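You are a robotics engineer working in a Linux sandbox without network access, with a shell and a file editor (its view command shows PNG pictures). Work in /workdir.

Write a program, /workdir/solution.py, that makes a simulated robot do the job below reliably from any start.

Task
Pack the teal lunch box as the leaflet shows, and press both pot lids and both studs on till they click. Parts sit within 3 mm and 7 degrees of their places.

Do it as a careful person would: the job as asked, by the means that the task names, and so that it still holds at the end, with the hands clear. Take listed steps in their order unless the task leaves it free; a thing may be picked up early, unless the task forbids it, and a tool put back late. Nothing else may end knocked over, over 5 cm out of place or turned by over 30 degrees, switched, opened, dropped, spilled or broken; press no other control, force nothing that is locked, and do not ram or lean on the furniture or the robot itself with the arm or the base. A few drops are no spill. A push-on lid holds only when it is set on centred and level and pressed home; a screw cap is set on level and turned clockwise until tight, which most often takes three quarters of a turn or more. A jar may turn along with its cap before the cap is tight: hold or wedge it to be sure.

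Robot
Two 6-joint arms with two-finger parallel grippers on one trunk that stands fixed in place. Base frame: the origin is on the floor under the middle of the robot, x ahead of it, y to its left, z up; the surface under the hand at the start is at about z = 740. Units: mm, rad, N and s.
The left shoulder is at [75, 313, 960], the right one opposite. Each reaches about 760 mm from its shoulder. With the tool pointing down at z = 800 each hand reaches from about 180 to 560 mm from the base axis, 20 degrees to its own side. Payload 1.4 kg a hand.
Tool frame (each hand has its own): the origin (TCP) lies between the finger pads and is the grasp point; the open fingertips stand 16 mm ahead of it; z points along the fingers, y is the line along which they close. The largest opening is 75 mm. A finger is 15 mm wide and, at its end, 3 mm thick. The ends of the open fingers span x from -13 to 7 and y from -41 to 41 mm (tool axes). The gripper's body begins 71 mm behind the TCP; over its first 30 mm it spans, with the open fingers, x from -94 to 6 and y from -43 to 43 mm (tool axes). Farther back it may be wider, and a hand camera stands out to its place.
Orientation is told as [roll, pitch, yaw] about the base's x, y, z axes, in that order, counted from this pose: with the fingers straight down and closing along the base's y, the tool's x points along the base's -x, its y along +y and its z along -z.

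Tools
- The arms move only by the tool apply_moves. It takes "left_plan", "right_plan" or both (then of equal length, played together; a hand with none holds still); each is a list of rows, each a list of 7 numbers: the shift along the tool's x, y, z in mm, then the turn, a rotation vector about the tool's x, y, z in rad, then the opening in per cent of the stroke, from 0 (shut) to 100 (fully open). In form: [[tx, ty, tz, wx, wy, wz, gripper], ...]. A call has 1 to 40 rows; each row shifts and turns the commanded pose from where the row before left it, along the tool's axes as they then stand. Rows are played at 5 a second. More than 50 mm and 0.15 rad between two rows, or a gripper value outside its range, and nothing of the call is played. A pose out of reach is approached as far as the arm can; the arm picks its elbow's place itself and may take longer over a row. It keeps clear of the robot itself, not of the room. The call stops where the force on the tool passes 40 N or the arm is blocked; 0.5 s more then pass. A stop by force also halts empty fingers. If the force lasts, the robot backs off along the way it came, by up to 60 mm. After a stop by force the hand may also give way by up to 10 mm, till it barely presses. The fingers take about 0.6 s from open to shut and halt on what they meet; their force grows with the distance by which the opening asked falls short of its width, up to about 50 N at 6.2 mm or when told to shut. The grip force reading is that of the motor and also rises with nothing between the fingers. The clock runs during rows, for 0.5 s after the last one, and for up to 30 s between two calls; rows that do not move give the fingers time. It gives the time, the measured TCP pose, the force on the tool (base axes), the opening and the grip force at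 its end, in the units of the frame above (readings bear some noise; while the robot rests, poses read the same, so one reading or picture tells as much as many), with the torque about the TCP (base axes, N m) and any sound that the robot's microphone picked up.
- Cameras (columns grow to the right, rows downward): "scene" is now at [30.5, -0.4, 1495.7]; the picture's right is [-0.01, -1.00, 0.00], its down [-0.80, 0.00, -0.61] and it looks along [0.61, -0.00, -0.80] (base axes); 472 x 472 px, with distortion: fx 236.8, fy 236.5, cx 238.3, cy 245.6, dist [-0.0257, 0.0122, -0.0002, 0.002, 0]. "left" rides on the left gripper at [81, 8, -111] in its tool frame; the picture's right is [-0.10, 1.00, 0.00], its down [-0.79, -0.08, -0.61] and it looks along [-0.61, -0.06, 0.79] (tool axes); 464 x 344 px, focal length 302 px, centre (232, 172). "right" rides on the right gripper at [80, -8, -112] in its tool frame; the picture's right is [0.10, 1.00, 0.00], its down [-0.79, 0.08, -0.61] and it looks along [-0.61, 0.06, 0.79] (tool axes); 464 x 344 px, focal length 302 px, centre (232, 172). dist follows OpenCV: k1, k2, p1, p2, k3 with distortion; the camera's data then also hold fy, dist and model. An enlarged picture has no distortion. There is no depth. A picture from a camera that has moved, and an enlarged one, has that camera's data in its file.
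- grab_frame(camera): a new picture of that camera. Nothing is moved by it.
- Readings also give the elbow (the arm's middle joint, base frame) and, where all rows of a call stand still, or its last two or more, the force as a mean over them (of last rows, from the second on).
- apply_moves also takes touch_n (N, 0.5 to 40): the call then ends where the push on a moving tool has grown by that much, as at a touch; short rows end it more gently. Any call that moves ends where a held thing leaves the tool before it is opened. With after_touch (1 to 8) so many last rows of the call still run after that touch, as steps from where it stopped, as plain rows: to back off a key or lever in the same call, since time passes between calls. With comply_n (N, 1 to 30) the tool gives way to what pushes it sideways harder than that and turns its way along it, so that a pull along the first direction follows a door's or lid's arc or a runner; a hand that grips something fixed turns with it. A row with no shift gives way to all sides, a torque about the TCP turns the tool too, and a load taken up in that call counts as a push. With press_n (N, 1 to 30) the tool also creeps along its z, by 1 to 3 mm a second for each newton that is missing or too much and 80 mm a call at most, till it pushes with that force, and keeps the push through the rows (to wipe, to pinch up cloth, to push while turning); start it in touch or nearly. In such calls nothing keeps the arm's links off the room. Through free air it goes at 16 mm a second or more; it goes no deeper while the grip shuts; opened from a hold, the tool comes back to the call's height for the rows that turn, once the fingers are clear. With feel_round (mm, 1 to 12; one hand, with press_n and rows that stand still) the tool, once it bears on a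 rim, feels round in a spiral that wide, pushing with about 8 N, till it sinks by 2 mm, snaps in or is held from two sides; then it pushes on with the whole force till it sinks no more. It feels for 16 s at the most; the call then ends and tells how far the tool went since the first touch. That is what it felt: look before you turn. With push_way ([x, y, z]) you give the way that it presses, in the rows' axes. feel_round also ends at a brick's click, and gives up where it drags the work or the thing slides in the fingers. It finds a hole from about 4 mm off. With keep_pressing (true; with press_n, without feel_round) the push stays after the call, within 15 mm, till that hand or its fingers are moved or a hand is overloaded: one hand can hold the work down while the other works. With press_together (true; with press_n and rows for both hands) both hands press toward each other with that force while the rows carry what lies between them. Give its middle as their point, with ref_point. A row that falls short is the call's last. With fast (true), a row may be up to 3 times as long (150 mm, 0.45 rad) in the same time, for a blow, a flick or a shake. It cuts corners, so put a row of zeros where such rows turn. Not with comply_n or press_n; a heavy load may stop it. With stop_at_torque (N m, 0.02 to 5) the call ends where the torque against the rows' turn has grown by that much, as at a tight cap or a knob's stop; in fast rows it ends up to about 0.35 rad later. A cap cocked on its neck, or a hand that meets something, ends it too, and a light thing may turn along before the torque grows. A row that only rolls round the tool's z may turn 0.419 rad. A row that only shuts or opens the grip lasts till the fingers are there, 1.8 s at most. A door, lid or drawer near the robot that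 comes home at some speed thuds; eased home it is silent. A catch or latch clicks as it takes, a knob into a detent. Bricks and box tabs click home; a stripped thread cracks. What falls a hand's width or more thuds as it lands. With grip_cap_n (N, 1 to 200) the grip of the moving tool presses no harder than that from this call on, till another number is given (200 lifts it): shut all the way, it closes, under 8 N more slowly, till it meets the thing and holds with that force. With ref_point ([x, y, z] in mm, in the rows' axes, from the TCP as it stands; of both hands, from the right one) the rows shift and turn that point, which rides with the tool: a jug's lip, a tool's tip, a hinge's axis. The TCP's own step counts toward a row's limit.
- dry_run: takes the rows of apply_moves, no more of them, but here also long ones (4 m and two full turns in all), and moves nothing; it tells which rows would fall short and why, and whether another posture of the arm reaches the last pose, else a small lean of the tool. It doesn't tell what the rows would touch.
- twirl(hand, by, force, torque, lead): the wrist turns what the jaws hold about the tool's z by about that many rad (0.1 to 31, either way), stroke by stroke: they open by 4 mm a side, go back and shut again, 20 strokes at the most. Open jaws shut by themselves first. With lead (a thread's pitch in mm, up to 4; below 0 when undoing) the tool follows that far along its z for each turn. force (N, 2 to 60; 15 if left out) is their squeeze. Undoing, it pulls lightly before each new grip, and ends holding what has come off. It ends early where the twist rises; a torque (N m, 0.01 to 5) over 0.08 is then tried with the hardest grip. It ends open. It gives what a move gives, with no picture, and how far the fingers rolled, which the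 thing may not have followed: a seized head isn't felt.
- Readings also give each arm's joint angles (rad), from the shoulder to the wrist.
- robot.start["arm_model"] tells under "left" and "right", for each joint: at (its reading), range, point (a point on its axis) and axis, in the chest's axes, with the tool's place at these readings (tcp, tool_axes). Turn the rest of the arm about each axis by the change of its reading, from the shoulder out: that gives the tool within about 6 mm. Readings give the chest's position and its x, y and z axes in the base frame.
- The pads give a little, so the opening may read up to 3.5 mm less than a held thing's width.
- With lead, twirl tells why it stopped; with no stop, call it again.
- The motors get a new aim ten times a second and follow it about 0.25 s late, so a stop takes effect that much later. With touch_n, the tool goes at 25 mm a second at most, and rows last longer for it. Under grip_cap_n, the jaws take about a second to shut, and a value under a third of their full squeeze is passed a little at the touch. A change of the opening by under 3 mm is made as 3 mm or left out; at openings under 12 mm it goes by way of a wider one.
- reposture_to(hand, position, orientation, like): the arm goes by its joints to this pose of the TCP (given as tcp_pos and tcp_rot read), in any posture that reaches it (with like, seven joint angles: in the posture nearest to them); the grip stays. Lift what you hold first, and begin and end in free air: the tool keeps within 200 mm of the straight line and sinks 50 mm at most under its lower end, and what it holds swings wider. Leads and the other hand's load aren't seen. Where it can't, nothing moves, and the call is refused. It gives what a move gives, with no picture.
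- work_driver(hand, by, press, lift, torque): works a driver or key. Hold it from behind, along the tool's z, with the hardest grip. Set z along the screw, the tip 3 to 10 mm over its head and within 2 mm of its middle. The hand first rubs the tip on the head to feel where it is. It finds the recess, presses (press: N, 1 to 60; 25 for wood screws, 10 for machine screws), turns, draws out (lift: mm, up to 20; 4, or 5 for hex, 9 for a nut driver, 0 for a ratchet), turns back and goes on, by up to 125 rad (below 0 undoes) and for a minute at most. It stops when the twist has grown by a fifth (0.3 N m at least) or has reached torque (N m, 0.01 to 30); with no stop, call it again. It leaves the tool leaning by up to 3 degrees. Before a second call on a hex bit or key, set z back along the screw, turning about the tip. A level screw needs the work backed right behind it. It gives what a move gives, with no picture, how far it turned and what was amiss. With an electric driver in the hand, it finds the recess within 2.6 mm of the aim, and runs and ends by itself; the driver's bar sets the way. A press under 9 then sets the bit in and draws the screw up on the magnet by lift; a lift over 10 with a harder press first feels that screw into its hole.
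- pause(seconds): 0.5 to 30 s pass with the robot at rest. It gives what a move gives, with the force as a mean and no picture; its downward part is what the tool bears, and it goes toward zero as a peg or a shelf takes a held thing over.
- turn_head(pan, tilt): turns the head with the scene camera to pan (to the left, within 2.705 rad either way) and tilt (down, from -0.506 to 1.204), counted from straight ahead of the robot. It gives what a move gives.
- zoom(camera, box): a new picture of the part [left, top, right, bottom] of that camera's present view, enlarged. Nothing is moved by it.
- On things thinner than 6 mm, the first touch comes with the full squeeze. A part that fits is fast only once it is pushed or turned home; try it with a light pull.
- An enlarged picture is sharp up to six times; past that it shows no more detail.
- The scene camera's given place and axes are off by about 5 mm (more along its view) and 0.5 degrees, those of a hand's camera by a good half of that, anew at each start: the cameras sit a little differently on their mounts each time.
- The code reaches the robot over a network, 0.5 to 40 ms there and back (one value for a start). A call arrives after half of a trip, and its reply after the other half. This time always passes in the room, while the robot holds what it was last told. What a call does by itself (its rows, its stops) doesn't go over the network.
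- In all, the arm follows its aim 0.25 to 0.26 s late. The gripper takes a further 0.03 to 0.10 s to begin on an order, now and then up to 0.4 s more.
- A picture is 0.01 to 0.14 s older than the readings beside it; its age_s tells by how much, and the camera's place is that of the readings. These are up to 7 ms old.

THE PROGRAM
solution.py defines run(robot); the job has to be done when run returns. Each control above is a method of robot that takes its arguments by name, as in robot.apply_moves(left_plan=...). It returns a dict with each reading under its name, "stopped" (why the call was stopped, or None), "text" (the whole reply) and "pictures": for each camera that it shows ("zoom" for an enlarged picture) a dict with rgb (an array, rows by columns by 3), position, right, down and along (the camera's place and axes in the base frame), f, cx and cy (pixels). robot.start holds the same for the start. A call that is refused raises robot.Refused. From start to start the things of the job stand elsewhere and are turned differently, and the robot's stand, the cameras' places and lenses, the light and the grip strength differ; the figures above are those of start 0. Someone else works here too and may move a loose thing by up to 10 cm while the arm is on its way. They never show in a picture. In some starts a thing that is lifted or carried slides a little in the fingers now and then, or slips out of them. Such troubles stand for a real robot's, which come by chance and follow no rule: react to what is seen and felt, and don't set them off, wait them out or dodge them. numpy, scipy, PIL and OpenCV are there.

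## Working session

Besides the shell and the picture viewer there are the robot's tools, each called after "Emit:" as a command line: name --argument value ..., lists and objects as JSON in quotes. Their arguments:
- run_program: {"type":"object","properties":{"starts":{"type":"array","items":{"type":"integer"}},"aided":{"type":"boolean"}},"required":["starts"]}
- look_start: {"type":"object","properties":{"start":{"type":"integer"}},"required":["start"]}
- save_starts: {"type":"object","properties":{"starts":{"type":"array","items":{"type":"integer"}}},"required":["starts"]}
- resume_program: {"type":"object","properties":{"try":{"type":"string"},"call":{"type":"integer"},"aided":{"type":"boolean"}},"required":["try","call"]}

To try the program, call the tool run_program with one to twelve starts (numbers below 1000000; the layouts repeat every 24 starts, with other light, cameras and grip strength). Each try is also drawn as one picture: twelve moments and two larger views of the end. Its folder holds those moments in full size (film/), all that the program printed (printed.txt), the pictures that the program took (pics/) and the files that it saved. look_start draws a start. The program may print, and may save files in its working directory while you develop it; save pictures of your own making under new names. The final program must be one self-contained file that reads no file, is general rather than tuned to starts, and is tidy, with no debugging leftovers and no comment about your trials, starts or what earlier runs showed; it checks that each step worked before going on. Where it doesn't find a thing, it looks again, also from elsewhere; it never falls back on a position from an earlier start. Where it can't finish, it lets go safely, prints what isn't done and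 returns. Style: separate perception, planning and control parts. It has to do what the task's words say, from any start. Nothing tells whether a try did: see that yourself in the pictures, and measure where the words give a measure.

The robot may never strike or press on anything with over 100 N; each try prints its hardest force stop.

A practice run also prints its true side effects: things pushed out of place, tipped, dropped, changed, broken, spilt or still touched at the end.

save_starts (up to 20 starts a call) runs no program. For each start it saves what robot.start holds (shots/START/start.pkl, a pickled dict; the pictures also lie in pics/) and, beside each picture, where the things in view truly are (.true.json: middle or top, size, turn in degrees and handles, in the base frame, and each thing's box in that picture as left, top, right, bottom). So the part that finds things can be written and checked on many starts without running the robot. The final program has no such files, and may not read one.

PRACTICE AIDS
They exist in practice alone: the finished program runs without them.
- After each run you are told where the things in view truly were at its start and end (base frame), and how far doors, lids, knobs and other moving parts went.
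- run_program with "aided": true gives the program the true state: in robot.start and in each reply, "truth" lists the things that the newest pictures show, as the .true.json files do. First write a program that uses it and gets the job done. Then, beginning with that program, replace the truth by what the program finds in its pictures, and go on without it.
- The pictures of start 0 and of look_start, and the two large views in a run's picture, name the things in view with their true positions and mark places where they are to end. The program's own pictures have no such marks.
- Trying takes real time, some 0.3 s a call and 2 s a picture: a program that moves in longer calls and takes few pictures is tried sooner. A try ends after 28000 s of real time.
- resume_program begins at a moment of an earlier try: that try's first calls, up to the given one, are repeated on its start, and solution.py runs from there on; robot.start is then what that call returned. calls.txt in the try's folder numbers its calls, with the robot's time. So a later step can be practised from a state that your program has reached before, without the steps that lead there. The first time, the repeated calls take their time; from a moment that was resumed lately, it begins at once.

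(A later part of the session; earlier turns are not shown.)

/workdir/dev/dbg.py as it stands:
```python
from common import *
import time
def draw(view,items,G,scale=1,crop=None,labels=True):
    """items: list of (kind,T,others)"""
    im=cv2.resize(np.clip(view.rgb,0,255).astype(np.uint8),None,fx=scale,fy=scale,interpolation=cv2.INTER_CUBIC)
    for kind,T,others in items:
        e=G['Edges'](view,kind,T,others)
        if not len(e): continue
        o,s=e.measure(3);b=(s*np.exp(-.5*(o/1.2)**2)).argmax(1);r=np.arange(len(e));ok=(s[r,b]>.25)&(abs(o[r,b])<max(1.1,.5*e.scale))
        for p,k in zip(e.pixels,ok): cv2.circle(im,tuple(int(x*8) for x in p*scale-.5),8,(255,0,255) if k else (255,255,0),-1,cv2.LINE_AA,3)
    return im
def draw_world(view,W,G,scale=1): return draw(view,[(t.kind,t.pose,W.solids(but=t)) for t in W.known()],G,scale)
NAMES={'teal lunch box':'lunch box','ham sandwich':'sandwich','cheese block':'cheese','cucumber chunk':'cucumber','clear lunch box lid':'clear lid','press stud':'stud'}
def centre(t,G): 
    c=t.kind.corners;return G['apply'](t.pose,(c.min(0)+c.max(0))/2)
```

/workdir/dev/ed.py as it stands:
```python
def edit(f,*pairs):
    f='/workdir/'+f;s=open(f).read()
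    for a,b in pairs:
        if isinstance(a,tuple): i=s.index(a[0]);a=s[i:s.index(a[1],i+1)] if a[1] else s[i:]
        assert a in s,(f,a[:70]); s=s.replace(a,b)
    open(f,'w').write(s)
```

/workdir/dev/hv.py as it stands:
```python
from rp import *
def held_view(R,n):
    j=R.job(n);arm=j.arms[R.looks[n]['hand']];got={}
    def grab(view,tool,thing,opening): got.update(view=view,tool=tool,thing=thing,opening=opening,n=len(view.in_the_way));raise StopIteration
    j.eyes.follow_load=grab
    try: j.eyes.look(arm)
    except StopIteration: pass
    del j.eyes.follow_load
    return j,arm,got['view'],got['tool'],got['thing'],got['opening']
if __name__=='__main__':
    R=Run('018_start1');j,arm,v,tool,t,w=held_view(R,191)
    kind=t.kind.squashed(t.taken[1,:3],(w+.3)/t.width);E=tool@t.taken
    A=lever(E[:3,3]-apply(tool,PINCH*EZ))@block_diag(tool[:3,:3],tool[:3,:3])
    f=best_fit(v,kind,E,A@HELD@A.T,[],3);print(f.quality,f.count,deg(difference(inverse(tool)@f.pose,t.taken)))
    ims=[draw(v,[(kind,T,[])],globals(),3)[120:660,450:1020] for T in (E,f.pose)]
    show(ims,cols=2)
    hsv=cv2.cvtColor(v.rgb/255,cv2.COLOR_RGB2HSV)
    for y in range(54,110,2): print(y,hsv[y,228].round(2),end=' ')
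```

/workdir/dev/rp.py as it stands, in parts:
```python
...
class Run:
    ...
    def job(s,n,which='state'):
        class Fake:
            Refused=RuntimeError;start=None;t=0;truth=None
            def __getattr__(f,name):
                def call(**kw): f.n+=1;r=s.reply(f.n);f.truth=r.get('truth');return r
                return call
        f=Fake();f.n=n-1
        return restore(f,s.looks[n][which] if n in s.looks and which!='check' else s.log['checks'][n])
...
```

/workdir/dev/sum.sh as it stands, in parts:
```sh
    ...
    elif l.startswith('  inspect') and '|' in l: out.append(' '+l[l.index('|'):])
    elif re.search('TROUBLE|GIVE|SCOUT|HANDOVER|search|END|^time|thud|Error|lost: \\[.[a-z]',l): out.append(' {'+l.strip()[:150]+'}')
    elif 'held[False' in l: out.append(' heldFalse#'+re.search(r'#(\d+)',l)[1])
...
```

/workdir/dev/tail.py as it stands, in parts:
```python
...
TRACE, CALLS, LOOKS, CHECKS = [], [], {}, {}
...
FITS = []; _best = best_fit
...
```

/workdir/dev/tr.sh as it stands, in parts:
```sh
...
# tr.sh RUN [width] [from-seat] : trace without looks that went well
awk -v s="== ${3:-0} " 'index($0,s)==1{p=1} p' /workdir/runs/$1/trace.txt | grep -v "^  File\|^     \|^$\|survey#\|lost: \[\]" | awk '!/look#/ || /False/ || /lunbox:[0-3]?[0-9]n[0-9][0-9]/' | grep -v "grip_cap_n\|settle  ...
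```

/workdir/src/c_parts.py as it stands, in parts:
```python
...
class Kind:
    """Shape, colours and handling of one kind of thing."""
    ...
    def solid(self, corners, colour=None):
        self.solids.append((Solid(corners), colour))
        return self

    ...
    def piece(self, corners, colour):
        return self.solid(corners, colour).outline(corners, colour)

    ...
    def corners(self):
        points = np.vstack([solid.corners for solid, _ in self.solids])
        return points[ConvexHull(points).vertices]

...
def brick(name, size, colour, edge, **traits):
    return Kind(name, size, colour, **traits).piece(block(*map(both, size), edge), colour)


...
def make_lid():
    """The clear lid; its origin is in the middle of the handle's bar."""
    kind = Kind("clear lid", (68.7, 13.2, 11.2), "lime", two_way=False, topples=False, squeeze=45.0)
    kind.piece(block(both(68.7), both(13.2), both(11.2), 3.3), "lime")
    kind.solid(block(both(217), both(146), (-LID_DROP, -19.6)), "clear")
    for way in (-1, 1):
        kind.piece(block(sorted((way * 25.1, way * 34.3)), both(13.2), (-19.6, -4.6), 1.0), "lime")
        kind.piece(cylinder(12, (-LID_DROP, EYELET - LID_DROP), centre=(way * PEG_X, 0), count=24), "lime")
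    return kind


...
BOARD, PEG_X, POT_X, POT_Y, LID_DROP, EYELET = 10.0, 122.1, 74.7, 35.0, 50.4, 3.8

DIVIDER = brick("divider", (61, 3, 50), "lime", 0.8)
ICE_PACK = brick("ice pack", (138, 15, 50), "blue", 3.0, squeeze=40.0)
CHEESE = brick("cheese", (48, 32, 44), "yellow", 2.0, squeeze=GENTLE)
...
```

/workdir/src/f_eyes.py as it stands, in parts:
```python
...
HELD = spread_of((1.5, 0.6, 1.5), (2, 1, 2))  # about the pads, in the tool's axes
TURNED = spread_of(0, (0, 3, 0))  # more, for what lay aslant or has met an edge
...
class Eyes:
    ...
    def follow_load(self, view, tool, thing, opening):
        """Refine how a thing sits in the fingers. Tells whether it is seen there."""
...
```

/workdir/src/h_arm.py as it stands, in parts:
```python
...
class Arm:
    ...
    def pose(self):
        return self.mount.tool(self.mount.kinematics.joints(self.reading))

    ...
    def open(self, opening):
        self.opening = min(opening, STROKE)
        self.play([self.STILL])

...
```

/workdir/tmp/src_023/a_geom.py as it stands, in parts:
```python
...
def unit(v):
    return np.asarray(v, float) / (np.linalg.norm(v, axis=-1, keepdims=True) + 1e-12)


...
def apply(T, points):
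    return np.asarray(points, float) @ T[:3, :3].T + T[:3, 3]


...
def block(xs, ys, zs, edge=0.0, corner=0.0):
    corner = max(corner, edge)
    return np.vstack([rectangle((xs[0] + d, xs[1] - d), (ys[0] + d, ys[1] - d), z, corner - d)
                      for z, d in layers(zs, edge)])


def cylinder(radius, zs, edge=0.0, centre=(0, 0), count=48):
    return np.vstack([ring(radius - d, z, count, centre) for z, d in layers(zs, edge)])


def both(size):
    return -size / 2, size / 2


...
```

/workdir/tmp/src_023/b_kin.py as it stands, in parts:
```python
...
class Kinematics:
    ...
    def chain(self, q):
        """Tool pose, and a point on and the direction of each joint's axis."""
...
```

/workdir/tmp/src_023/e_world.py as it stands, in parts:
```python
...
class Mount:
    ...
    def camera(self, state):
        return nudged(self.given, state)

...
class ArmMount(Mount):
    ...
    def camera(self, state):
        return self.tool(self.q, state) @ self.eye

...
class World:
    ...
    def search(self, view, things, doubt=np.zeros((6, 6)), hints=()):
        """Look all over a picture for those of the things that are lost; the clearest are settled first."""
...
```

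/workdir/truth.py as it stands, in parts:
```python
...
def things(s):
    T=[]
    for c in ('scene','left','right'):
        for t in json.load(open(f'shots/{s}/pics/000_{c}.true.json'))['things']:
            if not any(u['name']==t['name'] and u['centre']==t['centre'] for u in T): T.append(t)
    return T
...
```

Emit:
run_program --starts '[11,0,2,4]' --aided true

```text
start 11: the program ran to its end; ended at 660 s after 541 calls; force stops 0; side effects: none; picture: runs/024_start11/film.png
truly, at the start (base frame, mm): teal lunch box middle [489.0, 10.0, 765.0], turned -88.0 degrees; ice pack middle [618.0, 387.0, 775.0], turned -90.0 degrees; divider middle [546.0, 215.0, 775.0], turned -90.0 degrees; divider middle [581.0, 215.0, 775.0], turned -90.0 degrees; divider middle [616.0, 215.0, 775.0], turned -90.0 degrees; ham sandwich middle [322.0, 414.0, 763.0], turned 91.0 degrees; ham sandwich middle [389.0, 406.0, 769.0], turned 103.0 degrees; cheese block middle [271.0, 210.0, 762.0], turned -129.0 degrees; flapjack middle [458.0, 207.0, 771.0], turned -90.0 degrees; cucumber chunk middle [519.0, 470.0, 772.0], turned -99.0 degrees; red pot middle [549.0, 392.0, 771.0], turned -69.0 degrees; yellow pot middle [542.0, 293.0, 771.0], turned -90.0 degrees; clear lunch box lid middle [566.0, -303.0, 778.0], turned -90.0 degrees; red pot lid middle [452.0, -188.0, 756.0], turned -90.0 degrees; yellow pot lid middle [267.0, -347.0, 746.0], turned 65.0 degrees; press stud middle [364.0, -435.0, 750.0], turned 2.0 degrees
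truly, at the end (base frame, mm): teal lunch box middle [561.0, 36.0, 765.0], turned -87.0 degrees; ice pack middle [560.0, 69.0, 769.0], turned -177.0 degrees; divider middle [538.0, 25.0, 769.0], turned -87.0 degrees; divider middle [557.0, 111.0, 769.0], turned -87.0 degrees; divider middle [586.0, 28.0, 769.0], turned -87.0 degrees; ham sandwich middle [594.0, 113.0, 767.0], turned 3.0 degrees; ham sandwich middle [520.0, 107.0, 767.0], turned 3.0 degrees; cheese block middle [514.0, 25.0, 766.0], turned -87.0 degrees; flapjack middle [609.0, 29.0, 765.0], turned -87.0 degrees; cucumber chunk middle [561.0, 27.0, 766.0], turned -27.0 degrees; red pot middle [530.0, -40.0, 765.0], turned 167.0 degrees; yellow pot middle [601.0, -37.0, 765.0], turned -54.0 degrees; clear lunch box lid middle [561.0, 36.0, 802.0], turned -87.0 degrees; red pot lid middle [530.0, -40.0, 783.0], turned -11.0 degrees; yellow pot lid middle [601.0, -37.0, 783.0], turned 154.0 degrees; press stud middle [568.0, -86.0, 788.0], turned 104.0 degrees

start 0: the program ran to its end; ended at 594 s after 530 calls; force stops 0; side effects: none; picture: runs/024_start0/film.png
truly, at the start (base frame, mm): teal lunch box middle [513.0, 111.0, 765.0], turned -93.0 degrees; ice pack middle [618.0, 487.0, 775.0], turned -90.0 degrees; divider middle [546.0, 315.0, 775.0], turned -90.0 degrees; divider middle [581.0, 315.0, 775.0], turned -90.0 degrees; divider middle [616.0, 315.0, 775.0], turned -90.0 degrees; ham sandwich middle [531.0, 603.0, 769.0], turned 77.0 degrees; ham sandwich middle [368.0, 158.0, 763.0], turned -69.0 degrees; cheese block middle [685.0, 529.0, 762.0], turned 81.0 degrees; flapjack middle [458.0, 307.0, 771.0], turned -90.0 degrees; cucumber chunk middle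 [341.0, 349.0, 762.0], turned 36.0 degrees; red pot middle [542.0, 475.0, 771.0], turned -90.0 degrees; yellow pot middle [542.0, 393.0, 771.0], turned -90.0 degrees; clear lunch box lid middle [566.0, -203.0, 778.0], turned -90.0 degrees; red pot lid middle [452.0, -88.0, 756.0], turned -90.0 degrees; yellow pot lid middle [323.0, 53.0, 746.0], turned -1.0 degrees; press stud middle [373.0, -265.0, 750.0], turned -69.0 degrees
truly, at the end (base frame, mm): teal lunch box middle [511.0, 113.0, 765.0], turned -94.0 degrees; ice pack middle [514.0, 145.0, 769.0], turned 175.0 degrees; divider middle [517.0, 186.0, 769.0], turned -94.0 degrees; divider middle [535.0, 102.0, 769.0], turned -94.0 degrees; divider middle [486.0, 105.0, 769.0], turned -94.0 degrees; ham sandwich middle [479.0, 190.0, 767.0], turned -4.0 degrees; ham sandwich middle [553.0, 185.0, 767.0], turned -4.0 degrees; cheese block middle [463.0, 106.0, 766.0], turned 86.0 degrees; flapjack middle [559.0, 101.0, 765.0], turned -94.0 degrees; cucumber chunk middle [510.0, 103.0, 766.0], turned 111.0 degrees; red pot middle [471.0, 42.0, 765.0], turned 130.0 degrees; yellow pot middle [541.0, 36.0, 765.0], turned -96.0 degrees; clear lunch box lid middle [512.0, 113.0, 802.0], turned -94.0 degrees; red pot lid middle [471.0, 42.0, 783.0], turned -79.0 degrees; yellow pot lid middle [541.0, 36.0, 783.0], turned -68.0 degrees; press stud middle [521.0, 234.0, 788.0], turned -101.0 degrees

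start 2: the program ran to its end; ended at 603 s after 506 calls; force stops 0; side effects: none; picture: runs/024_start2/film.png
truly, at the start (base frame, mm): teal lunch box middle [465.0, 162.0, 765.0], turned -90.0 degrees; ice pack middle [634.0, 553.0, 765.0], turned 97.0 degrees; divider middle [494.0, 365.0, 775.0], turned -90.0 degrees; divider middle [530.0, 365.0, 775.0], turned -90.0 degrees; divider middle [564.0, 365.0, 775.0], turned -90.0 degrees; ham sandwich middle [523.0, 569.0, 773.0], turned 77.0 degrees; ham sandwich middle [299.0, 425.0, 763.0], turned 162.0 degrees; cheese block middle [264.0, 204.0, 762.0], turned 145.0 degrees; flapjack middle [408.0, 357.0, 771.0], turned -90.0 degrees; cucumber chunk middle [530.0, 661.0, 762.0], turned 106.0 degrees; red pot middle [638.0, 381.0, 761.0], turned -116.0 degrees; yellow pot middle [492.0, 443.0, 771.0], turned -90.0 degrees; clear lunch box lid middle [520.0, -155.0, 778.0], turned -93.0 degrees; red pot lid middle [413.0, -34.0, 756.0], turned -93.0 degrees; yellow pot lid middle [362.0, -122.0, 754.0], turned -78.0 degrees; press stud middle [666.0, 17.0, 750.0], turned 71.0 degrees
truly, at the end (base frame, mm): teal lunch box middle [465.0, 162.0, 765.0], turned -90.0 degrees; ice pack middle [465.0, 194.0, 769.0], turned 0.0 degrees; divider middle [489.0, 153.0, 769.0], turned -89.0 degrees; divider middle [465.0, 236.0, 769.0], turned -90.0 degrees; divider middle [442.0, 152.0, 769.0], turned -89.0 degrees; ham sandwich middle [428.0, 236.0, 767.0], turned -90.0 degrees; ham sandwich middle [502.0, 237.0, 767.0], turned -90.0 degrees; cheese block middle [418.0, 152.0, 766.0], turned 90.0 degrees; flapjack middle [513.0, 153.0, 765.0], turned -90.0 degrees; cucumber chunk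 middle [465.0, 152.0, 766.0], turned 89.0 degrees; red pot middle [431.0, 87.0, 765.0], turned -65.0 degrees; yellow pot middle [501.0, 88.0, 765.0], turned 67.0 degrees; clear lunch box lid middle [465.0, 162.0, 802.0], turned -90.0 degrees; red pot lid middle [431.0, 87.0, 783.0], turned 89.0 degrees; yellow pot lid middle [501.0, 88.0, 783.0], turned 119.0 degrees; press stud middle [466.0, 40.0, 788.0], turned -74.0 degrees

start 4: the program ran to its end; ended at 702 s after 594 calls; force stops 0; side effects: none; picture: runs/024_start4/film.png
truly, at the start (base frame, mm): teal lunch box middle [491.0, 107.0, 765.0], turned -93.0 degrees; ice pack middle [686.0, 348.0, 765.0], turned 76.0 degrees; divider middle [546.0, 315.0, 775.0], turned -90.0 degrees; divider middle [581.0, 315.0, 775.0], turned -90.0 degrees; divider middle [616.0, 315.0, 775.0], turned -90.0 degrees; ham sandwich middle [311.0, 523.0, 763.0], turned 22.0 degrees; ham sandwich middle [335.0, 243.0, 763.0], turned 105.0 degrees; cheese block middle [542.0, 615.0, 756.0], turned -169.0 degrees; flapjack middle [458.0, 307.0, 771.0], turned -90.0 degrees; cucumber chunk middle [340.0, 321.0, 762.0], turned 131.0 degrees; red pot middle [542.0, 475.0, 771.0], turned -90.0 degrees; yellow pot middle [542.0, 393.0, 771.0], turned -90.0 degrees; clear lunch box lid middle [566.0, -203.0, 778.0], turned -90.0 degrees; red pot lid middle [452.0, -88.0, 756.0], turned -90.0 degrees; yellow pot lid middle [384.0, -251.0, 746.0], turned -4.0 degrees; press stud middle [454.0, -300.0, 760.0], turned -113.0 degrees
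truly, at the end (base frame, mm): teal lunch box middle [493.0, 109.0, 765.0], turned -93.0 degrees; ice pack middle [496.0, 141.0, 769.0], turned -3.0 degrees; divider middle [497.0, 183.0, 769.0], turned -93.0 degrees; divider middle [517.0, 99.0, 769.0], turned -93.0 degrees; divider middle [469.0, 100.0, 769.0], turned -93.0 degrees; ham sandwich middle [535.0, 182.0, 767.0], turned -93.0 degrees; ham sandwich middle [459.0, 185.0, 767.0], turned 87.0 degrees; cheese block middle [446.0, 103.0, 766.0], turned -93.0 degrees; flapjack middle [540.0, 98.0, 765.0], turned -93.0 degrees; cucumber chunk middle [492.0, 100.0, 766.0], turned 32.0 degrees; red pot middle [454.0, 36.0, 765.0], turned -131.0 degrees; yellow pot middle [525.0, 33.0, 765.0], turned -48.0 degrees; clear lunch box lid middle [493.0, 110.0, 802.0], turned -93.0 degrees; red pot lid middle [454.0, 36.0, 783.0], turned -180.0 degrees; yellow pot lid middle [525.0, 33.0, 783.0], turned 41.0 degrees; press stud middle [500.0, 231.0, 788.0], turned 151.0 degrees
```

```bash
cd /workdir; sed -i "s/'TROUBLE|GIVE|SCOUT|HANDOVER|search|END/'TROUBLE|GIVE|SCOUT|HANDOVER|search (?!..\.lunbox)|END/" dev/sum.sh; dev/sum.sh 024_start11 024_start0 024_start2 024_start4 | sed 's/{search ..(.lunbox[^}]*}//'
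```

```text
#### 024_start11
0 divider @51: l w61 L28 ok(-0.6,0.1) ## 1 divider @76: l w61 L34 ok(-0.5,0.1) ## 2 divider @104: l w61 L28 ok(-0.6,-0.2) ## 3 ice pack @130: l w15 L22 s12/0 X X X X X X X insFAIL slid#175[4.0,-0.0,-1.8,0.3,13.6,0.2] ok(-0.3,0.7) ## 4 sandwich @187: l w52 L36 ## 4 sandwich @207: l w52 L30 slid#218[3.0,0.1,5.3,-0.0,-2.7,0.2] ok(-1.4,-0.4) ## 5 sandwich @230: l w52 L8 ok(0.3,-0.6) ## 6 cheese @257: r w48 L37 s4/0 ## 6 cheese @277: l w48 L22 ok(-0.7,-0.3) ## 7 cucumber @299: l w35 L30 ok(-0.9,-1.1) ## 8 flapjack @324: l w48 L37 ok(-0.7,-0.4) ## 9 red pot @350: l w52 L30 ok(-0.7,-0.1) ## 10 yellow pot @375: l w52 L38 slid#390[2.8,0.1,0.1,-0.3,4.9,0.3] ok(0.4,0.6) ## 11 red pot lid @403: r w58 L23 snapF13 ok(0.6,-0.8) ## 12 yellow pot lid @431: r w58 L38 snapF14 ok(-0.6,0.0) ## review: | fla [-0.7 -0.4] | cuc [-0.9 -1.1] | san0 [-1.3 -0.5] | san1 [ 0.2 -0.6] | che [-0.8 -0.2] ## 13 clear lid @458: r w69 L45 ok(0.2,0.4) ## 14 stud @483: l w20 L30 snapF14 ok(-0.1,0.2) ## 15 stud @511: r w20 L37 snapF20 ok(0.3,0.3) {time 660.2 cpu 72}
#### 024_start0
0 divider @33: l w61 L12 ok(-0.4,-0.1) ## 1 divider @60: l w61 L21 ok(-1.0,0.2) ## 2 divider @86: l w61 L28 ok(0.3,-0.2,a1.9) ## 3 ice pack @116: l w15 L37 s16/0 ok(0.1,-0.5) ## 4 sandwich @146: l w52 L15 ok(-0.6,-0.7) ## 5 sandwich @171: l w52 L34 ok(0.3,-0.9) ## 6 cheese @196: l w48 L52 s-4/0 {search [('che', None)]} {search [('che', array([688., 529., 762.]))]} ## 6 cheese @200: l w48 L52 s-4/0 OFF(1.2,2.5,a3.2) ## 6 cheese @236: l w48 L8 ok(0.5,0.5) ## 7 cucumber @262: l w35 L15 ok(0.3,-0.4) ## 8 flapjack @292: l w48 L22 ok(-1.3,0.4) ## 9 red pot @325: l w52 L22 ok(-0.9,0.2) ## 10 yellow pot @353: l w52 L30 ok(-0.7,0.6) ## 11 red pot lid @380: r w58 L23 snapF12 ok(-0.0,-0.0) ## 12 yellow pot lid @410: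 l w58 L30 snapF12 ok(0.3,-0.2) ## review: | fla [-1.4  0.5] | cuc [ 0.1 -0.2] | san0 [-0.7 -0.7] | san1 [ 0.1 -0.8] | che [0.3 0.5] ## 13 clear lid @437: r w69 L53 X X ok(0.5,0.5) ## 14 stud @469: l w20 L45 snapF15 ok(-0.1,0.1) ## 15 stud @499: r w20 L22 snapF15 ok(-0.1,0.1) {time 594.2 cpu 58}
#### 024_start2
0 divider @34: l w61 L28 ok(0.1,0.6) ## 1 divider @61: l w61 L9 ok(-0.7,0.4) ## 2 divider @86: l w61 L17 ok(-0.1,0.3) ## 3 ice pack @114: l w15 L37 s24/0 ok(0.0,0.0) ## 4 sandwich @142: l w52 L0 ok(-0.8,0.2) ## 5 sandwich @168: l w52 L30 ok(-0.1,-0.1) ## 6 cheese @190: l w48 L7 ok(-0.1,0.3) ## 7 cucumber @212: l w35 L38 {search [('cuc', None)]} {search [('cuc', array([469., 157., 766.]))]} OFF(-0.7,-3.7) ## 7 cucumber @243: l w35 L22 ok(0.2,-1.0) ## 8 flapjack @264: l w48 L8 ok(-0.9,0.1) ## 9 red pot @286: l w52 L37 ok(0.5,-0.1) ## 10 yellow pot @310: l w52 L1 ok(-0.7,0.8) ## 11 red pot lid @334: l w58 L7 snapF15 ok(0.2,-0.4) ## 12 yellow pot lid @363: l w58 L8 snapF13 ok(0.1,-0.2) ## review: | fla [-0.9  0. ] | cuc [-0. -1.] | san0 [-0.8  0.3] | san1 [-0.3  0. ] | che [-0.3  0.3] ## 13 clear lid @392: r w13 L53 X ok(-0.2,-0.3) ## 14 stud @424: l w20 L30 snapF17 ok(-0.4,0.3) ## 15 stud @454: r w20 L45 s-16/0 ## 15 stud @475: r w20 L7 snapF15 ok(0.1,0.1) {time 602.7 cpu 60}
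#### 024_start4
0 divider @33: l w61 L7 ok(-0.5,0.5) ## 1 divider @60: l w61 L14 ok(-0.6,0.1) ## 2 divider @88: l w61 L27 ok(0.5,0.1) ## 3 ice pack @116: l w15 L52 s12/0 ok(0.6,0.9) ## 4 sandwich @146: l w52 L0 ok(-0.3,0.6) ## 5 sandwich @181: l w52 L0 ok(-0.3,-1.0) ## 6 cheese @210: l w44 L30 VIA ## 6 cheese @231: r w48 L37 OFF(1.5,2.0,a2.8) ## 6 cheese @264: l w48 L0 ok(-0.6,1.4) ## 7 cucumber @292: l w35 L15 {search [('cuc', array([494.,  99., 766.]))]} ok(-0.6,-0.5) ## 8 flapjack @316: l w48 L15 ok(-1.1,-1.3) ## 9 red pot @340: l w52 L1 {search [('redpot', None)]} {search [('redpot', array([547., 476., 771.]))]} ## 9 red pot @344: l w52 L0 ok(-0.0,-0.5) ## 10 yellow pot @368: l w52 L14 ok(-0.6,-0.4) ## 11 red pot lid @391: r w58 L22 snapF11 ok(0.3,-0.5) ## 12 yellow pot lid @419: r w58 L30 snapF12 ok(0.1,0.6) ## review: | fla [-1.1 -1.2] | cuc [-0.7 -0.3] | san0 [-0.3 -0.9] | san1 [-0.3  0.7] | che [-0.6  1.5] ## 13 clear lid @446: r w69 L53 X X X X X ok(-0.4,0.2) ## 14 stud @486: r w20 L0 VIA ## 14 stud @504: l w20 L0 snapF16 ok(-0.1,0.5) ## 15 stud @531: r w20 L45 NOSNAP 5 6 8 9 12 14 17 25 30 -1 ok(0.2,0.7) ## 15 stud @565: r w20 L7 snapF13 ok(0.1,0.4) {time 702.1 cpu 75}
```

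```bash
cd /workdir; f(){ sed -n "/^== $2/,/^== $3/p" runs/$1/trace.txt | grep -v "grip_cap_n" | sed 's/fooboa:[0-9nd]* *//; s/lidboa:[0-9nd]* *//' | cut -c1-${4:-330}; }; f 024_start11 "3 ice" "4 san"; f 024_start0 "6 cheese @200" "6 cheese @236"; f 024_start2 "7 cucumber @212" "7 cucumber @243"; f 024_start4 "6 cheese @231" "6 cheese @264";  f 024_start4 "13 " "14 stud @486" 520; f 024_start4 "15 stud @531" "15 stud @565"
```

```text
== 3 ice pack @130 t=174.7
  take icepac left at [627. 390. 775.] w15 lean22 skew12/0 cost6.3 
  look#132 l cam2.7/0.4 icepac:86d2 redpot:77 cuc:84
  look#142 l held[True 94 [-1.6 -0.3 -1.  -0.4 -2.5 -0.5]] cam0.3/0.1 redpot:83 cuc:87 ERR[ 1.4  3.  -2.3] tilt 11/10
  look#144 l held[True 94 [-0.1  0.2 -0.4 -0.5  0.4  0.1]] cam0.4/0.2 lunbox:80 ERR[ 2.6 -1.3 -1.8] tilt 1/2
   settle x3 miss 0.9/2.0
  look#149 l held[True 93 [-0.1  0.  -0.2 -0.1  0.1  0.1]] cam0.5/0.1 lunbox:77 ERR[ 2.9 -1.5 -1.1] tilt 0/1
   insert 33>33.6(-0.9,0.7)F-1 29>28.6(-0.5,0.5)F-0 25>26.2(0.3,0.3)F1 21>24.1(1.7,0.2)F4 17>22.2(2.2,0.3)F5 13>19.3(3.7,-0.2)F6 X 22>22.5(2.6,-1.6)F-1 15>18.6(2.9,-2.0)F2 11>15.3(4.3,-1.8)F3 7>13.0(5.3,-2.0)F5 X 16>16.6(4.5,-0.6)F-1 9>12.7(4.0,-0.6)F3 5>11.9(4.3,-0.6)F10 X 15>14.3(3.6,-1.2)F0 1>11.1(3.4,-1.5)F14 X 14>15.0(3.6,-
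  look#175 l held[True 57/94 [ 4.  -0.  -1.8  0.3 13.6  0.2]] cam0.6/0.1 lunbox:76 ERR[ 1.2 -0.2  0.3] tilt 13/14
   insert 30>30.6(-0.9,-0.3)F-0 26>28.4(0.3,-0.3)F1 22>24.6(0.5,-0.7)F1 18>21.0(0.6,-1.1)F0 14>16.3(0.5,-1.7)F-0 3>5.4(0.2,-1.2)F1 -2>2.7(0.7,-1.4)F2 -> True
  inspect#187 cam0.1/0.0 lunbox:76d2 icepac:76d3 ERR[ 1.  -0.3  0.1] tilt 1/0
  sits True [-0.3  0.7 -0.  -0.   0.5  0.1]
== 4 sandwich @187 t=236.7
== 6 cheese @200 t=225.8
  take che left at [688. 529. 762.] w48 lean52 skew-4/0 cost5.1 
  look#202 l cam0.7/0.1 che:54
  look#211 l held[True 69/70 [-0.  -0.1 -0.6  0.6  0.8 -1. ]] cam0.9/0.2 ERR[3.4 2.7 2.3] tilt 1/1
  look#213 l held[True 91 [ 0.4 -0.  -0.7  0.7  0.7 -0.3]] cam0.5/0.1 lunbox:66 ERR[ 0.4 -0.1  0.2] tilt 1/1
   settle x4 miss 1.1/2.0
  look#219 l held[True 93 [ 0.1 -0.  -0.1  0.3 -0.  -0.1]] cam0.7/0.0 lunbox:67 ERR[ 1.7 -0.8 -0. ] tilt 0/2
   place
  look#223 l cam0.9/0.1 lunbox:63d2 ERR[-0.7 -0.6 -0. ] tilt 0/2
  look#225 l cam0.4/0.1 lunbox:59d2 ERR[-1.8 -0.  -0.4] tilt 0/2
  look#227 l cam0.2/0.0 lunbox:61 ERR[-2.5  0.6 -0.3] tilt 0/2
  look#229 l cam0.1/0.0 lunbox:70 ERR[-2.6 -0.  -0.8] tilt 0/2
  look#231 l cam0.3/0.0 lunbox:65 ERR[-1.3 -0.4 -0.1] tilt 1/2
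   -> True lag [ 0.4 -1.6  2.8]
  inspect#236 cam0.0/0.0 lunbox:71d3 che:79 ERR[-0.2 -0.4  0.1] tilt 0/0
  sits False [ 1.2  2.5 -0.  -0.  -0.1 -3.2]
== 6 cheese @236 t=261.5
== 7 cucumber @212 t=243.4
  take cuc left at [535. 667. 762.] w35 lean38 skew0/0 cost1.3 
  look#214 l cam1.2/0.1 cuc:75
  look#223 l held[True 75 [ 0.2 -0.2 -0.8  0.3 -0.  -0.2]] cam0.6/0.1 ERR[-2.1  1.8  1.5] tilt 0/1
  look#225 l held[True 87 [ 0.1 -0.1 -0.9  0.1 -0.1 -0.1]] cam0.4/0.2 lunbox:79 ERR[ 1.  -0.  -0.6] tilt 0/0
  look#229 l held[True 83 [-0.1 -0.  -0.1  0.  -0.1 -0. ]] cam0.2/0.1 lunbox:77 ERR[ 1.8 -0.4 -0.4] tilt 0/1
   place
  look#231 l cam0.2/0.1 lunbox:63 ERR[ 1.8  0.6 -0.4] tilt 0/1
  look#233 l cam0.1/0.0 lunbox:64 ERR[ 1.3 -0.  -0.3] tilt 0/1
  look#235 l cam0.2/0.0 lunbox:61 ERR[2.4 0.2 0.2] tilt 0/1
  look#237 l cam0.2/0.0 lunbox:67 ERR[ 1.9 -0.7 -0.1] tilt 0/1
   -> True lag [-1.1 -0.   2.8]
  inspect#241 cam0.0/0.0 lunbox:72 cuc:45n68 fla:71 stu1:91 redpot:82 ERR[ 1.8 -1.   0.2] tilt 0/0
   search [('cuc', None)]
  look#243 l cam0.7/0.2 lunbox:75 redpotlid:92
   search [('cuc', array([469., 157., 766.]))]
  sits False [-0.7 -3.7  0.1 -0.1 -0.   0. ]
== 7 cucumber @243 t=278.1
== 6 cheese @231 t=259.2
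  take che right at [ 322. -121.  756.] w48 lean37 skew0/0 cost3.6 
  look#233 r cam5.2/0.5 che:95 redpotlid:92
  look#240 r held[True 92 [ 1.4  0.1  0.   0.   0.1 -0. ]] cam0.4/0.1 redpotlid:90 ERR[ 0.2 -0.6 -0. ] tilt 1/90
  look#242 r held[True 87 [ 0.   0.  -0.1  0.1  0.  -0. ]] cam1.2/0.5 lunbox:72 ERR[-0.6  0.2 -0.2] tilt 1/179
   settle x4 miss 1.1/2.0
  look#248 r held[True 93 [ 0.1  0.  -0.2  0.   0.  -0. ]] cam0.5/0.1 lunbox:69 ERR[-0.7 -0.2 -0.5] tilt 0/180
   place
  look#251 r cam0.8/0.1 lunbox:73d2 ERR[-1.3  0.3 -0.1] tilt 0/179
  look#253 r cam0.3/0.0 lunbox:73 ERR[ 0.1 -0.8  0. ] tilt 0/180
  look#255 r cam0.4/0.1 lunbox:70 ERR[-1.2 -0.6 -0. ] tilt 0/180
  look#257 r cam0.4/0.0 lunbox:67d2 ERR[-2.9 -0.8 -0.2] tilt 0/179
  look#259 r cam0.3/0.1 lunbox:70 ERR[-3.6 -0.6 -0.6] tilt 1/179
   -> True lag [-0.4 -3.3  2. ]
  inspect#264 cam0.0/0.0 lunbox:76d3 che:92 ERR[-0.6 -0.2  0.1] tilt 0/180
  sits False [ 1.5  2.   0.  -0.  -0.1 -2.8]
== 6 cheese @264 t=297.7
== 13 clear lid @446 t=515.9
  take clelid right at [ 567. -204.  800.] w69 lean53 skew0/0 cost1.9 
  look#448 r cam0.8/0.1 clelid:92
  look#457 r held[True 80 [ 0.6  0.2  0.3  0.4 -0.1 -0.2]] cam0.4/0.2 ERR[-1.8 -0.1  0.8] tilt 1/1
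  look#459 r held[True 80 [ 0.1 -0.   0.   0.2 -0.1  0.2]] cam1.5/0.3 lunbox:75 ERR[0.2 0.2 1.6] tilt 0/0
  look#462 r held[True 81 [ 0.  -0.  -0.1  0.1 -0.1  0.2]] cam0.7/0.1 lunbox:66 ERR[-1.5 -0.7  0.2] tilt 0/0
   insert 18>19.1(-0.2,-0.4)F0 14>16.5(0.2,-0.2)F2 10>14.4(0.8,-1.3)F4 6>12.5(1.4,-2.0)F6 X 15>15.1(0.8,-0.6)F-2 8>13.2(1.3,-1.9)F4 4>11.9(1.4,-1.9)F6 X 15>14.5(2.2,-1.9)F0 8>12.8(2.0,-2.4)F4 4>11.8(2.1,-2.6)F7 X 15>15.9(1.7,-1.4)F-1 8>13.9(1.6,-2.2)F5 X 17>17.5(1.1,-0.1)F-1 10>12.8(1.1,-1.3)F3 6>11.5(1.1,-1.5)F6 X 14>12.8(-0.8,-0.7)F-2 7>8.2(-1.1,-0.9)F0 3>5.1(-1.2,-0.9)F1 -2>0.9(-1.5,-0.6)F2 -> True
  inspect#486 cam0.0/0.0 lunbox:53 clelid:81d2 ERR[0.3 0.4 0.2] tilt 0/0
  sits True [-0.4  0.2  0.1  0.2  0.1  0.3]
== 14 stud @486 t=560.2
== 15 stud @531 t=624.1
  take stu1 right at [ 402. -335.  750.] w20 lean45 skew0/0 cost3.5 
  look#533 r cam1.0/0.3 stu1:89
  look#540 r held[True 89 [-0.9  0.1 -0.3  0.1  0.1  0.1]] cam0.0/0.0 ERR[ -93.7 -564.2   -6. ] tilt 0/0
  look#542 r held[True 87 [ 0.   0.   0.1 -0.1  0.  -0.1]] cam1.2/0.5 lunbox:46n280 ERR[ -12.7 -246.6   47.3] tilt 1/0
  look#546 r held[True 86 [ 0.  0. -0. -0. -0. -0.]] cam0.6/0.1 lunbox:48n246 ERR[ -10.2 -244.4   20.8] tilt 0/0
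   insert 10>10.5(0.4,0.6)F1 6>7.0(0.5,0.9)F1 2>2.4(-0.3,0.5)F2 -2>-0.3(0.2,0.1)F1 -> True
   press -4>0.7(-0.1,1.1)F5 -8>0.4(-0.6,1.8)F6 -12>-0.1(-0.9,2.3)F8 -16>-0.9(-1.0,2.2)F9 -20>-2.3(-1.4,2.8)F12 -25>-3.0(-1.7,3.7)F14 -31>-3.7(-2.2,4.9)F17 -37>-4.9(-2.4,5.3)F25 -43>-8.0(-3.3,5.2)F30 1>2.1(-0.6,3.3)F-1 -> False
  inspect#565 cam0.0/0.0 lunbox:57d2 stu1:81d2 ERR[ -13.1 -244.1   -0. ] tilt 0/0
  sits True [ 0.2  0.7  0.  -0.1 -0.1 -0. ]
== 15 stud @565 t=666.6
```

```bash
cd /workdir/dev; export OMP_NUM_THREADS=1; cat > errs.py <<'E'
from rp import *
import collections
D=collections.defaultdict(list);RN=collections.defaultdict(list)
for name in sys.argv[1:]:
    R=Run(name);L=open(R.dir+'/trace.txt').read().split('\n')
    for a,b in zip(L,L[1:]+['']):
        pass
    last=None
    for l in L:
        if 'held[True' in l and 'ERR' in l: last=l
        if (l.startswith('   insert') or l.startswith('   place')) and last:
            n=int(re.search(r'#(\d+)',last)[1]);e=np.array([float(x) for x in re.search(r'ERR\[(.*?)\]',last)[1].split()]);last=None
            if np.abs(e).max()>8: continue
            j=R.job(n,'after');arm=j.arms[R.looks[n]['hand']];cam=arm.mount.camera(arm.mount.state);t=arm.load
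            ray=unit((arm.pose@t.grip)[:3,3]-cam[:3,3]);right=unit(np.cross(np.cross(ray,cam[:3,0]),ray));down=np.cross(ray,right)
            v=np.r_[e@right,e@down,e@ray,e];D[t.kind.name].append(v);RN[name+arm.hand[0]].append(v)
for k,v in [*D.items(),*RN.items()]: v=np.array(v);print(f'{k:16s}',len(v),'right/down/ray',v.mean(0)[:3],v.std(0)[:3],'base',v.mean(0)[3:],v.std(0)[3:])
E
python3 errs.py 023_start{29,6,7,10} 024_start{11,0,2,4}
```

```text
divider          25 right/down/ray [-0.2  0.6  1.6] [0.5 0.4 0.7] base [ 1.6 -0.4 -0.5] [0.7 0.5 0.5]
ice pack         9 right/down/ray [-0.1  1.3  0.6] [0.6 0.8 1.4] base [ 1.  -0.3  0.8] [1.2 0.7 1.3]
sandwich         17 right/down/ray [ 0.3  0.4 -0.4] [0.6 0.6 0.7] base [ 0.3 -0.2  0.6] [0.7 0.5 0.7]
cheese           11 right/down/ray [-0.2  0.2 -0. ] [0.5 0.5 0.7] base [ 0.2 -0.2  0.3] [0.7 0.5 0.4]
cucumber         9 right/down/ray [-0.3  0.6 -0.3] [0.4 0.5 1.1] base [ 0.1 -0.4  0.8] [0.9 0.4 0.6]
flapjack         8 right/down/ray [-0.3  0.6  0.5] [0.5 0.5 0.7] base [ 0.7 -0.4  0.2] [0.6 0.5 0.6]
red pot          8 right/down/ray [0.  0.7 0.3] [0.7 0.6 1.2] base [ 0.1 -0.8  0.5] [1.1 0.7 0.6]
yellow pot       8 right/down/ray [-0.4  0.4  0.7] [0.7 1.  1. ] base [ 0.3 -0.8 -0. ] [0.9 0.6 1.2]
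red pot lid      8 right/down/ray [-0.3 -0.3 -0.3] [0.5 0.5 0.9] base [-0.  -0.3  0.1] [0.7 0.7 0.7]
yellow pot lid   8 right/down/ray [-0.3 -0.4 -0.5] [0.6 0.6 0.4] base [-0.2 -0.4  0.1] [0.9 0.6 0.3]
clear lid        10 right/down/ray [-0.3  0.2 -1.7] [0.5 0.4 0.7] base [-1.2 -0.6  0.5] [0.8 0.9 0.6]
stud             11 right/down/ray [-0.3 -0.2  0.1] [0.8 0.6 1.7] base [ 0.4 -0.4  0.2] [0.7 1.2 1.4]
023_start29l     11 right/down/ray [-0.3  0.6  0. ] [0.6 0.7 1.6] base [ 0.9 -0.6  0.7] [0.8 0.8 1. ]
023_start29r     4 right/down/ray [-0.1  0.4 -0.4] [0.4 0.4 1. ] base [ 0.1 -0.   0.7] [0.8 0.5 0.4]
023_start6l      13 right/down/ray [ 0.   0.5 -0. ] [0.7 0.5 1.2] base [-0.1 -0.3  0.5] [1.  0.7 0.8]
023_start6r      3 right/down/ray [-0.4  0.2 -0.8] [0.7 0.3 0.2] base [-0.5 -0.1  0.8] [0.5 0.5 0.2]
023_start7l      13 right/down/ray [-0.3  0.5  0.6] [0.4 0.4 1.1] base [ 0.9 -0.4  0.1] [0.9 0.5 0.6]
023_start7r      6 right/down/ray [-0.6 -0.2  0.1] [0.6 0.6 0.5] base [ 0.4  0.2 -0.2] [0.8 0.6 0.6]
023_start10l     13 right/down/ray [0.2 0.6 0. ] [0.6 0.6 1.7] base [ 0.5 -0.3  0.7] [1.3 0.8 0.8]
023_start10r     5 right/down/ray [-0.2  0.2 -1.5] [0.2 0.4 0.8] base [-1.4 -0.2  0.8] [0.8 0.3 0.5]
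024_start11l     12 right/down/ray [-0.4  0.6  1.3] [0.8 0.8 1. ] base [ 1.4 -0.9 -0.2] [0.7 0.4 0.9]
024_start11r     4 right/down/ray [-0.6  0.1  0. ] [0.3 0.4 1.2] base [ 0.1 -0.4 -0. ] [1.  0.4 0.8]
024_start0l      14 right/down/ray [-0.2  0.8  0.6] [0.4 0.5 1.1] base [ 0.7 -0.6  0.3] [0.9 0.5 0.8]
024_start0r      2 right/down/ray [ 0.4 -0.5 -1. ] [0.3 0.1 0.9] base [-1.2  0.3 -0.3] [0.7 0.3 0.1]
024_start2l      14 right/down/ray [-0.1  0.   0.5] [0.6 0.7 0.9] base [ 0.6 -0.3 -0.2] [0.9 0.5 0.7]
024_start2r      2 right/down/ray [-0.1 -0.1 -1.2] [0.2 0.2 1.9] base [ 0.4 -1.6 -0.3] [0.1 1.3 0.2]
024_start4l      12 right/down/ray [0.  0.5 0.5] [0.7 1.1 0.9] base [ 0.5 -0.2  0.1] [0.7 0.7 1.3]
024_start4r      4 right/down/ray [-0.5 -0.5 -1.2] [0.2 0.3 0.4] base [-1.1 -0.8 -0. ] [0.3 0.4 0.3]
```

```bash
cd /workdir/dev; export OMP_NUM_THREADS=1; cat > sz.py <<'E'
"""fit model sizes from held looks: which scale/size gives no bias along the ray"""
from hv import *
import collections
def cases(kindname,names):
    out=[]
    for name in names:
        R=Run(name);chain=[]
        for l in open(R.dir+'/trace.txt').read().split('\n'):
            if l.startswith('  take'): chain=[]
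            if 'held[True' in l and 'ERR' in l: chain.append(l)
            if (l.startswith('   insert') or l.startswith('   place')) and chain:
                ns=[int(re.search(r'#(\d+)',c)[1]) for c in chain];e=np.array([float(x) for x in re.search(r'ERR\[(.*?)\]',chain[-1])[1].split()]);chain=[]
                ja=R.job(ns[-1],'after');a=ja.arms[R.looks[ns[-1]]['hand']]
                if a.load.kind.name!=kindname or len(ns)<3 or np.abs(e).max()>8: continue
                out.append(([held_view(R,n) for n in ns],e,a.pose,a.load.grip.copy(),a.mount.camera(a.mount.state),ja.world.things.index(a.load)))
    return out
def trial(C,kind):
    E=[];Q=[]
    for views,e,tool,g_old,cam,idx in C:
        prev=None
        for j,arm,v,tl,t,w in views:
            keep=t.kind,t.grip,t.spread
            if prev is not None: t.grip,t.spread=prev
            else: t.spread=HELD+TURNED*(t.kind is DIVIDER)
            t.kind=kind;TRACE.append('');j.eyes.follow_load(v,tl,t,w);prev=t.grip,t.spread;t.kind,t.grip,t.spread=keep;Q.append(int(FITS[0]))
        c=(kind.corners.min(0)+kind.corners.max(0))/2
        e2=e+apply(tool@prev[0],c)-apply(tool@g_old,c)
        ray=unit((tool@g_old)[:3,3]-cam[:3,3]);right=unit(np.cross(np.cross(ray,cam[:3,0]),ray));E.append(np.r_[e2@right,e2@np.cross(ray,right),e2@ray,e2])
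    E=np.array(E);return f'n{len(E)} q{np.mean(Q):.1f} r/d/ray {E.mean(0)[:3]} {E.std(0)[:3]} base {E.mean(0)[3:]} {E.std(0)[3:]}'
names=[f'023_start{s}' for s in (29,6,7,10)]+[f'024_start{s}' for s in (11,0,2,4)]
def lid(L,W=13.2,H=11.2,inner=25.1,outer=34.3):
    kind = Kind("clear lid", (68.7, 13.2, 11.2), "lime", two_way=False, topples=False, squeeze=45.0)
    kind.piece(block(both(L), both(W), both(H), 3.3), "lime")
    kind.solid(block(both(217), both(146), (-LID_DROP, -19.6)), "clear")
    for way in (-1, 1):
        kind.piece(block(sorted((way * inner, way * outer)), both(W), (-19.6, -4.6), 1.0), "lime")
        kind.piece(cylinder(12, (-LID_DROP, EYELET - LID_DROP), centre=(way * PEG_X, 0), count=24), "lime")
    return kind
if __name__=='__main__':
    C=cases('divider',names)
    for s in ((61,3,50),(60.2,3,50),(60.2,3,49.4),(59.6,2.6,49)): print(s,trial(C,brick('divider',s,'lime',0.8)))
    C=cases('clear lid',names)
    for a in ((68.7,),(69.8,13.2,11.2,25.1,34.9),(69.8,13.6,11.6,25.1,34.9),(70,14,12,25,35)): print(a,trial(C,lid(*a)))
    C=cases('ice pack',names)
    for s in ((138,15,50),(137,15,50),(138,14.4,49.4),(138,15.6,50)): print(s,trial(C,brick('ice pack',s,'blue',3.0)))
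E
python3 sz.py
```

```text
(61, 3, 50) n24 q92.2 r/d/ray [-0.3  0.7  1.7] [0.5 0.4 0.7] base [ 1.7 -0.4 -0.5] [0.7 0.5 0.5]
(60.2, 3, 50) n24 q92.0 r/d/ray [-0.3  0.6  0.9] [0.5 0.3 0.7] base [ 1.  -0.4 -0. ] [0.6 0.5 0.5]
(60.2, 3, 49.4) n24 q92.0 r/d/ray [-0.3  0.7  0.7] [0.5 0.4 0.7] base [ 0.9 -0.4  0.1] [0.6 0.5 0.5]
(59.6, 2.6, 49) n24 q91.5 r/d/ray [-0.4  0.7 -0.3] [0.5 0.3 0.7] base [ 0.2 -0.4  0.7] [0.5 0.5 0.6]
(68.7,) n8 q79.5 r/d/ray [-0.3  0.1 -1.6] [0.5 0.4 0.6] base [-1.1 -0.7  0.4] [0.7 1.  0.6]
(69.8, 13.2, 11.2, 25.1, 34.9) n8 q77.3 r/d/ray [-0.3  0.1 -0.9] [0.5 0.4 0.9] base [-0.4 -0.6  0.2] [0.6 1.  0.5]
(69.8, 13.6, 11.6, 25.1, 34.9) n8 q78.9 r/d/ray [-0.2  0.  -0.6] [0.5 0.4 0.8] base [-0.1 -0.5  0.1] [0.5 0.9 0.4]
(70, 14, 12, 25, 35) n8 q75.1 r/d/ray [-0.3 -0.  -0.1] [0.6 0.4 0.9] base [ 0.3 -0.5 -0.1] [0.5 0.9 0.4]
(138, 15, 50) n8 q86.2 r/d/ray [-0.   1.4  0.6] [0.9 1.  1.7] base [ 1.  -0.2  1. ] [1.1 0.9 1.7]
(137, 15, 50) n8 q86.6 r/d/ray [-0.1  1.1  0.5] [0.8 1.  1.6] base [ 0.7 -0.2  0.8] [1.1 0.8 1.7]
(138, 14.4, 49.4) n8 q85.8 r/d/ray [-0.   1.4 -0.3] [0.8 1.1 1.5] base [ 0.2 -0.2  1.4] [0.9 0.8 1.6]
(138, 15.6, 50) n8 q81.4 r/d/ray [-0.1  1.5  2.4] [0.6 1.2 2.1] base [ 2.7 -0.3  0.3] [1.6 0.7 1.9]
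```

```bash
cd /workdir; export OMP_NUM_THREADS=1; python3 - <<'E'
exec(open('dev/ed.py').read())
edit('src/c_parts.py',
('''    kind.piece(block(both(68.7), both(13.2), both(11.2), 3.3), "lime")''','''    kind.piece(block(both(69.8), both(13.6), both(11.6), 3.3), "lime")'''),
('''way * 34.3)), both(13.2)''','''way * 34.9)), both(13.6)'''),
('''(61, 3, 50), "lime"''','''(60, 2.8, 49.4), "lime"'''),
('''(138, 15, 50), "blue"''','''(137.5, 14.8, 50), "blue"'''))
E
cd dev; cat > q.py <<'E'
import pickle,glob,numpy as np
for f in sorted(glob.glob('/workdir/runs/0[12]*/log.pkl')):
    try: L=pickle.load(open(f,'rb'));C=L['calls']
    except Exception as e: continue
    last=None;ntake=0
    for c in C:
        if not isinstance(c,dict) or c.get('call')!='apply_moves': continue
        h='left' if 'left_plan' in c['kw'] else 'right'
        if 'grip_cap_n' in c['kw']: last=c;ntake+=1
        if c.get('stopped') and 'left the tool' in c['stopped'] and last:
            print(f.split('/')[3],c['n'],'take',ntake,'dt',round(c['time']-last['time'],1),'w',last[h+'_gripper_width'],'from',last[h+'_tcp_pos'],'at',c[h+'_tcp_pos'],c['stopped'][:20],c.get('heard'))
E
python3 q.py
```

```text
013_start0 107 take 4 dt 2.9 w 19.5 from [618.8, 482.7, 794.6] at [618.8, 481.6, 824.5] stopped in row 3 (le None
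017_start3 438 take 13 dt 26.7 w 46.8 from [267.2, -273.3, 783.2] at [272.2, 92.6, 830.2] stopped in row 20 (r None
018_start3 393 take 14 dt 4.1 w 13.6 from [519.1, -355.3, 812.2] at [515.8, -312.4, 864.8] stopped in row 4 (ri None
023_start7 170 take 5 dt 5.4 w 48.6 from [310.7, 145.3, 779.0] at [460.0, 141.5, 857.4] stopped in row 9 (le None
```

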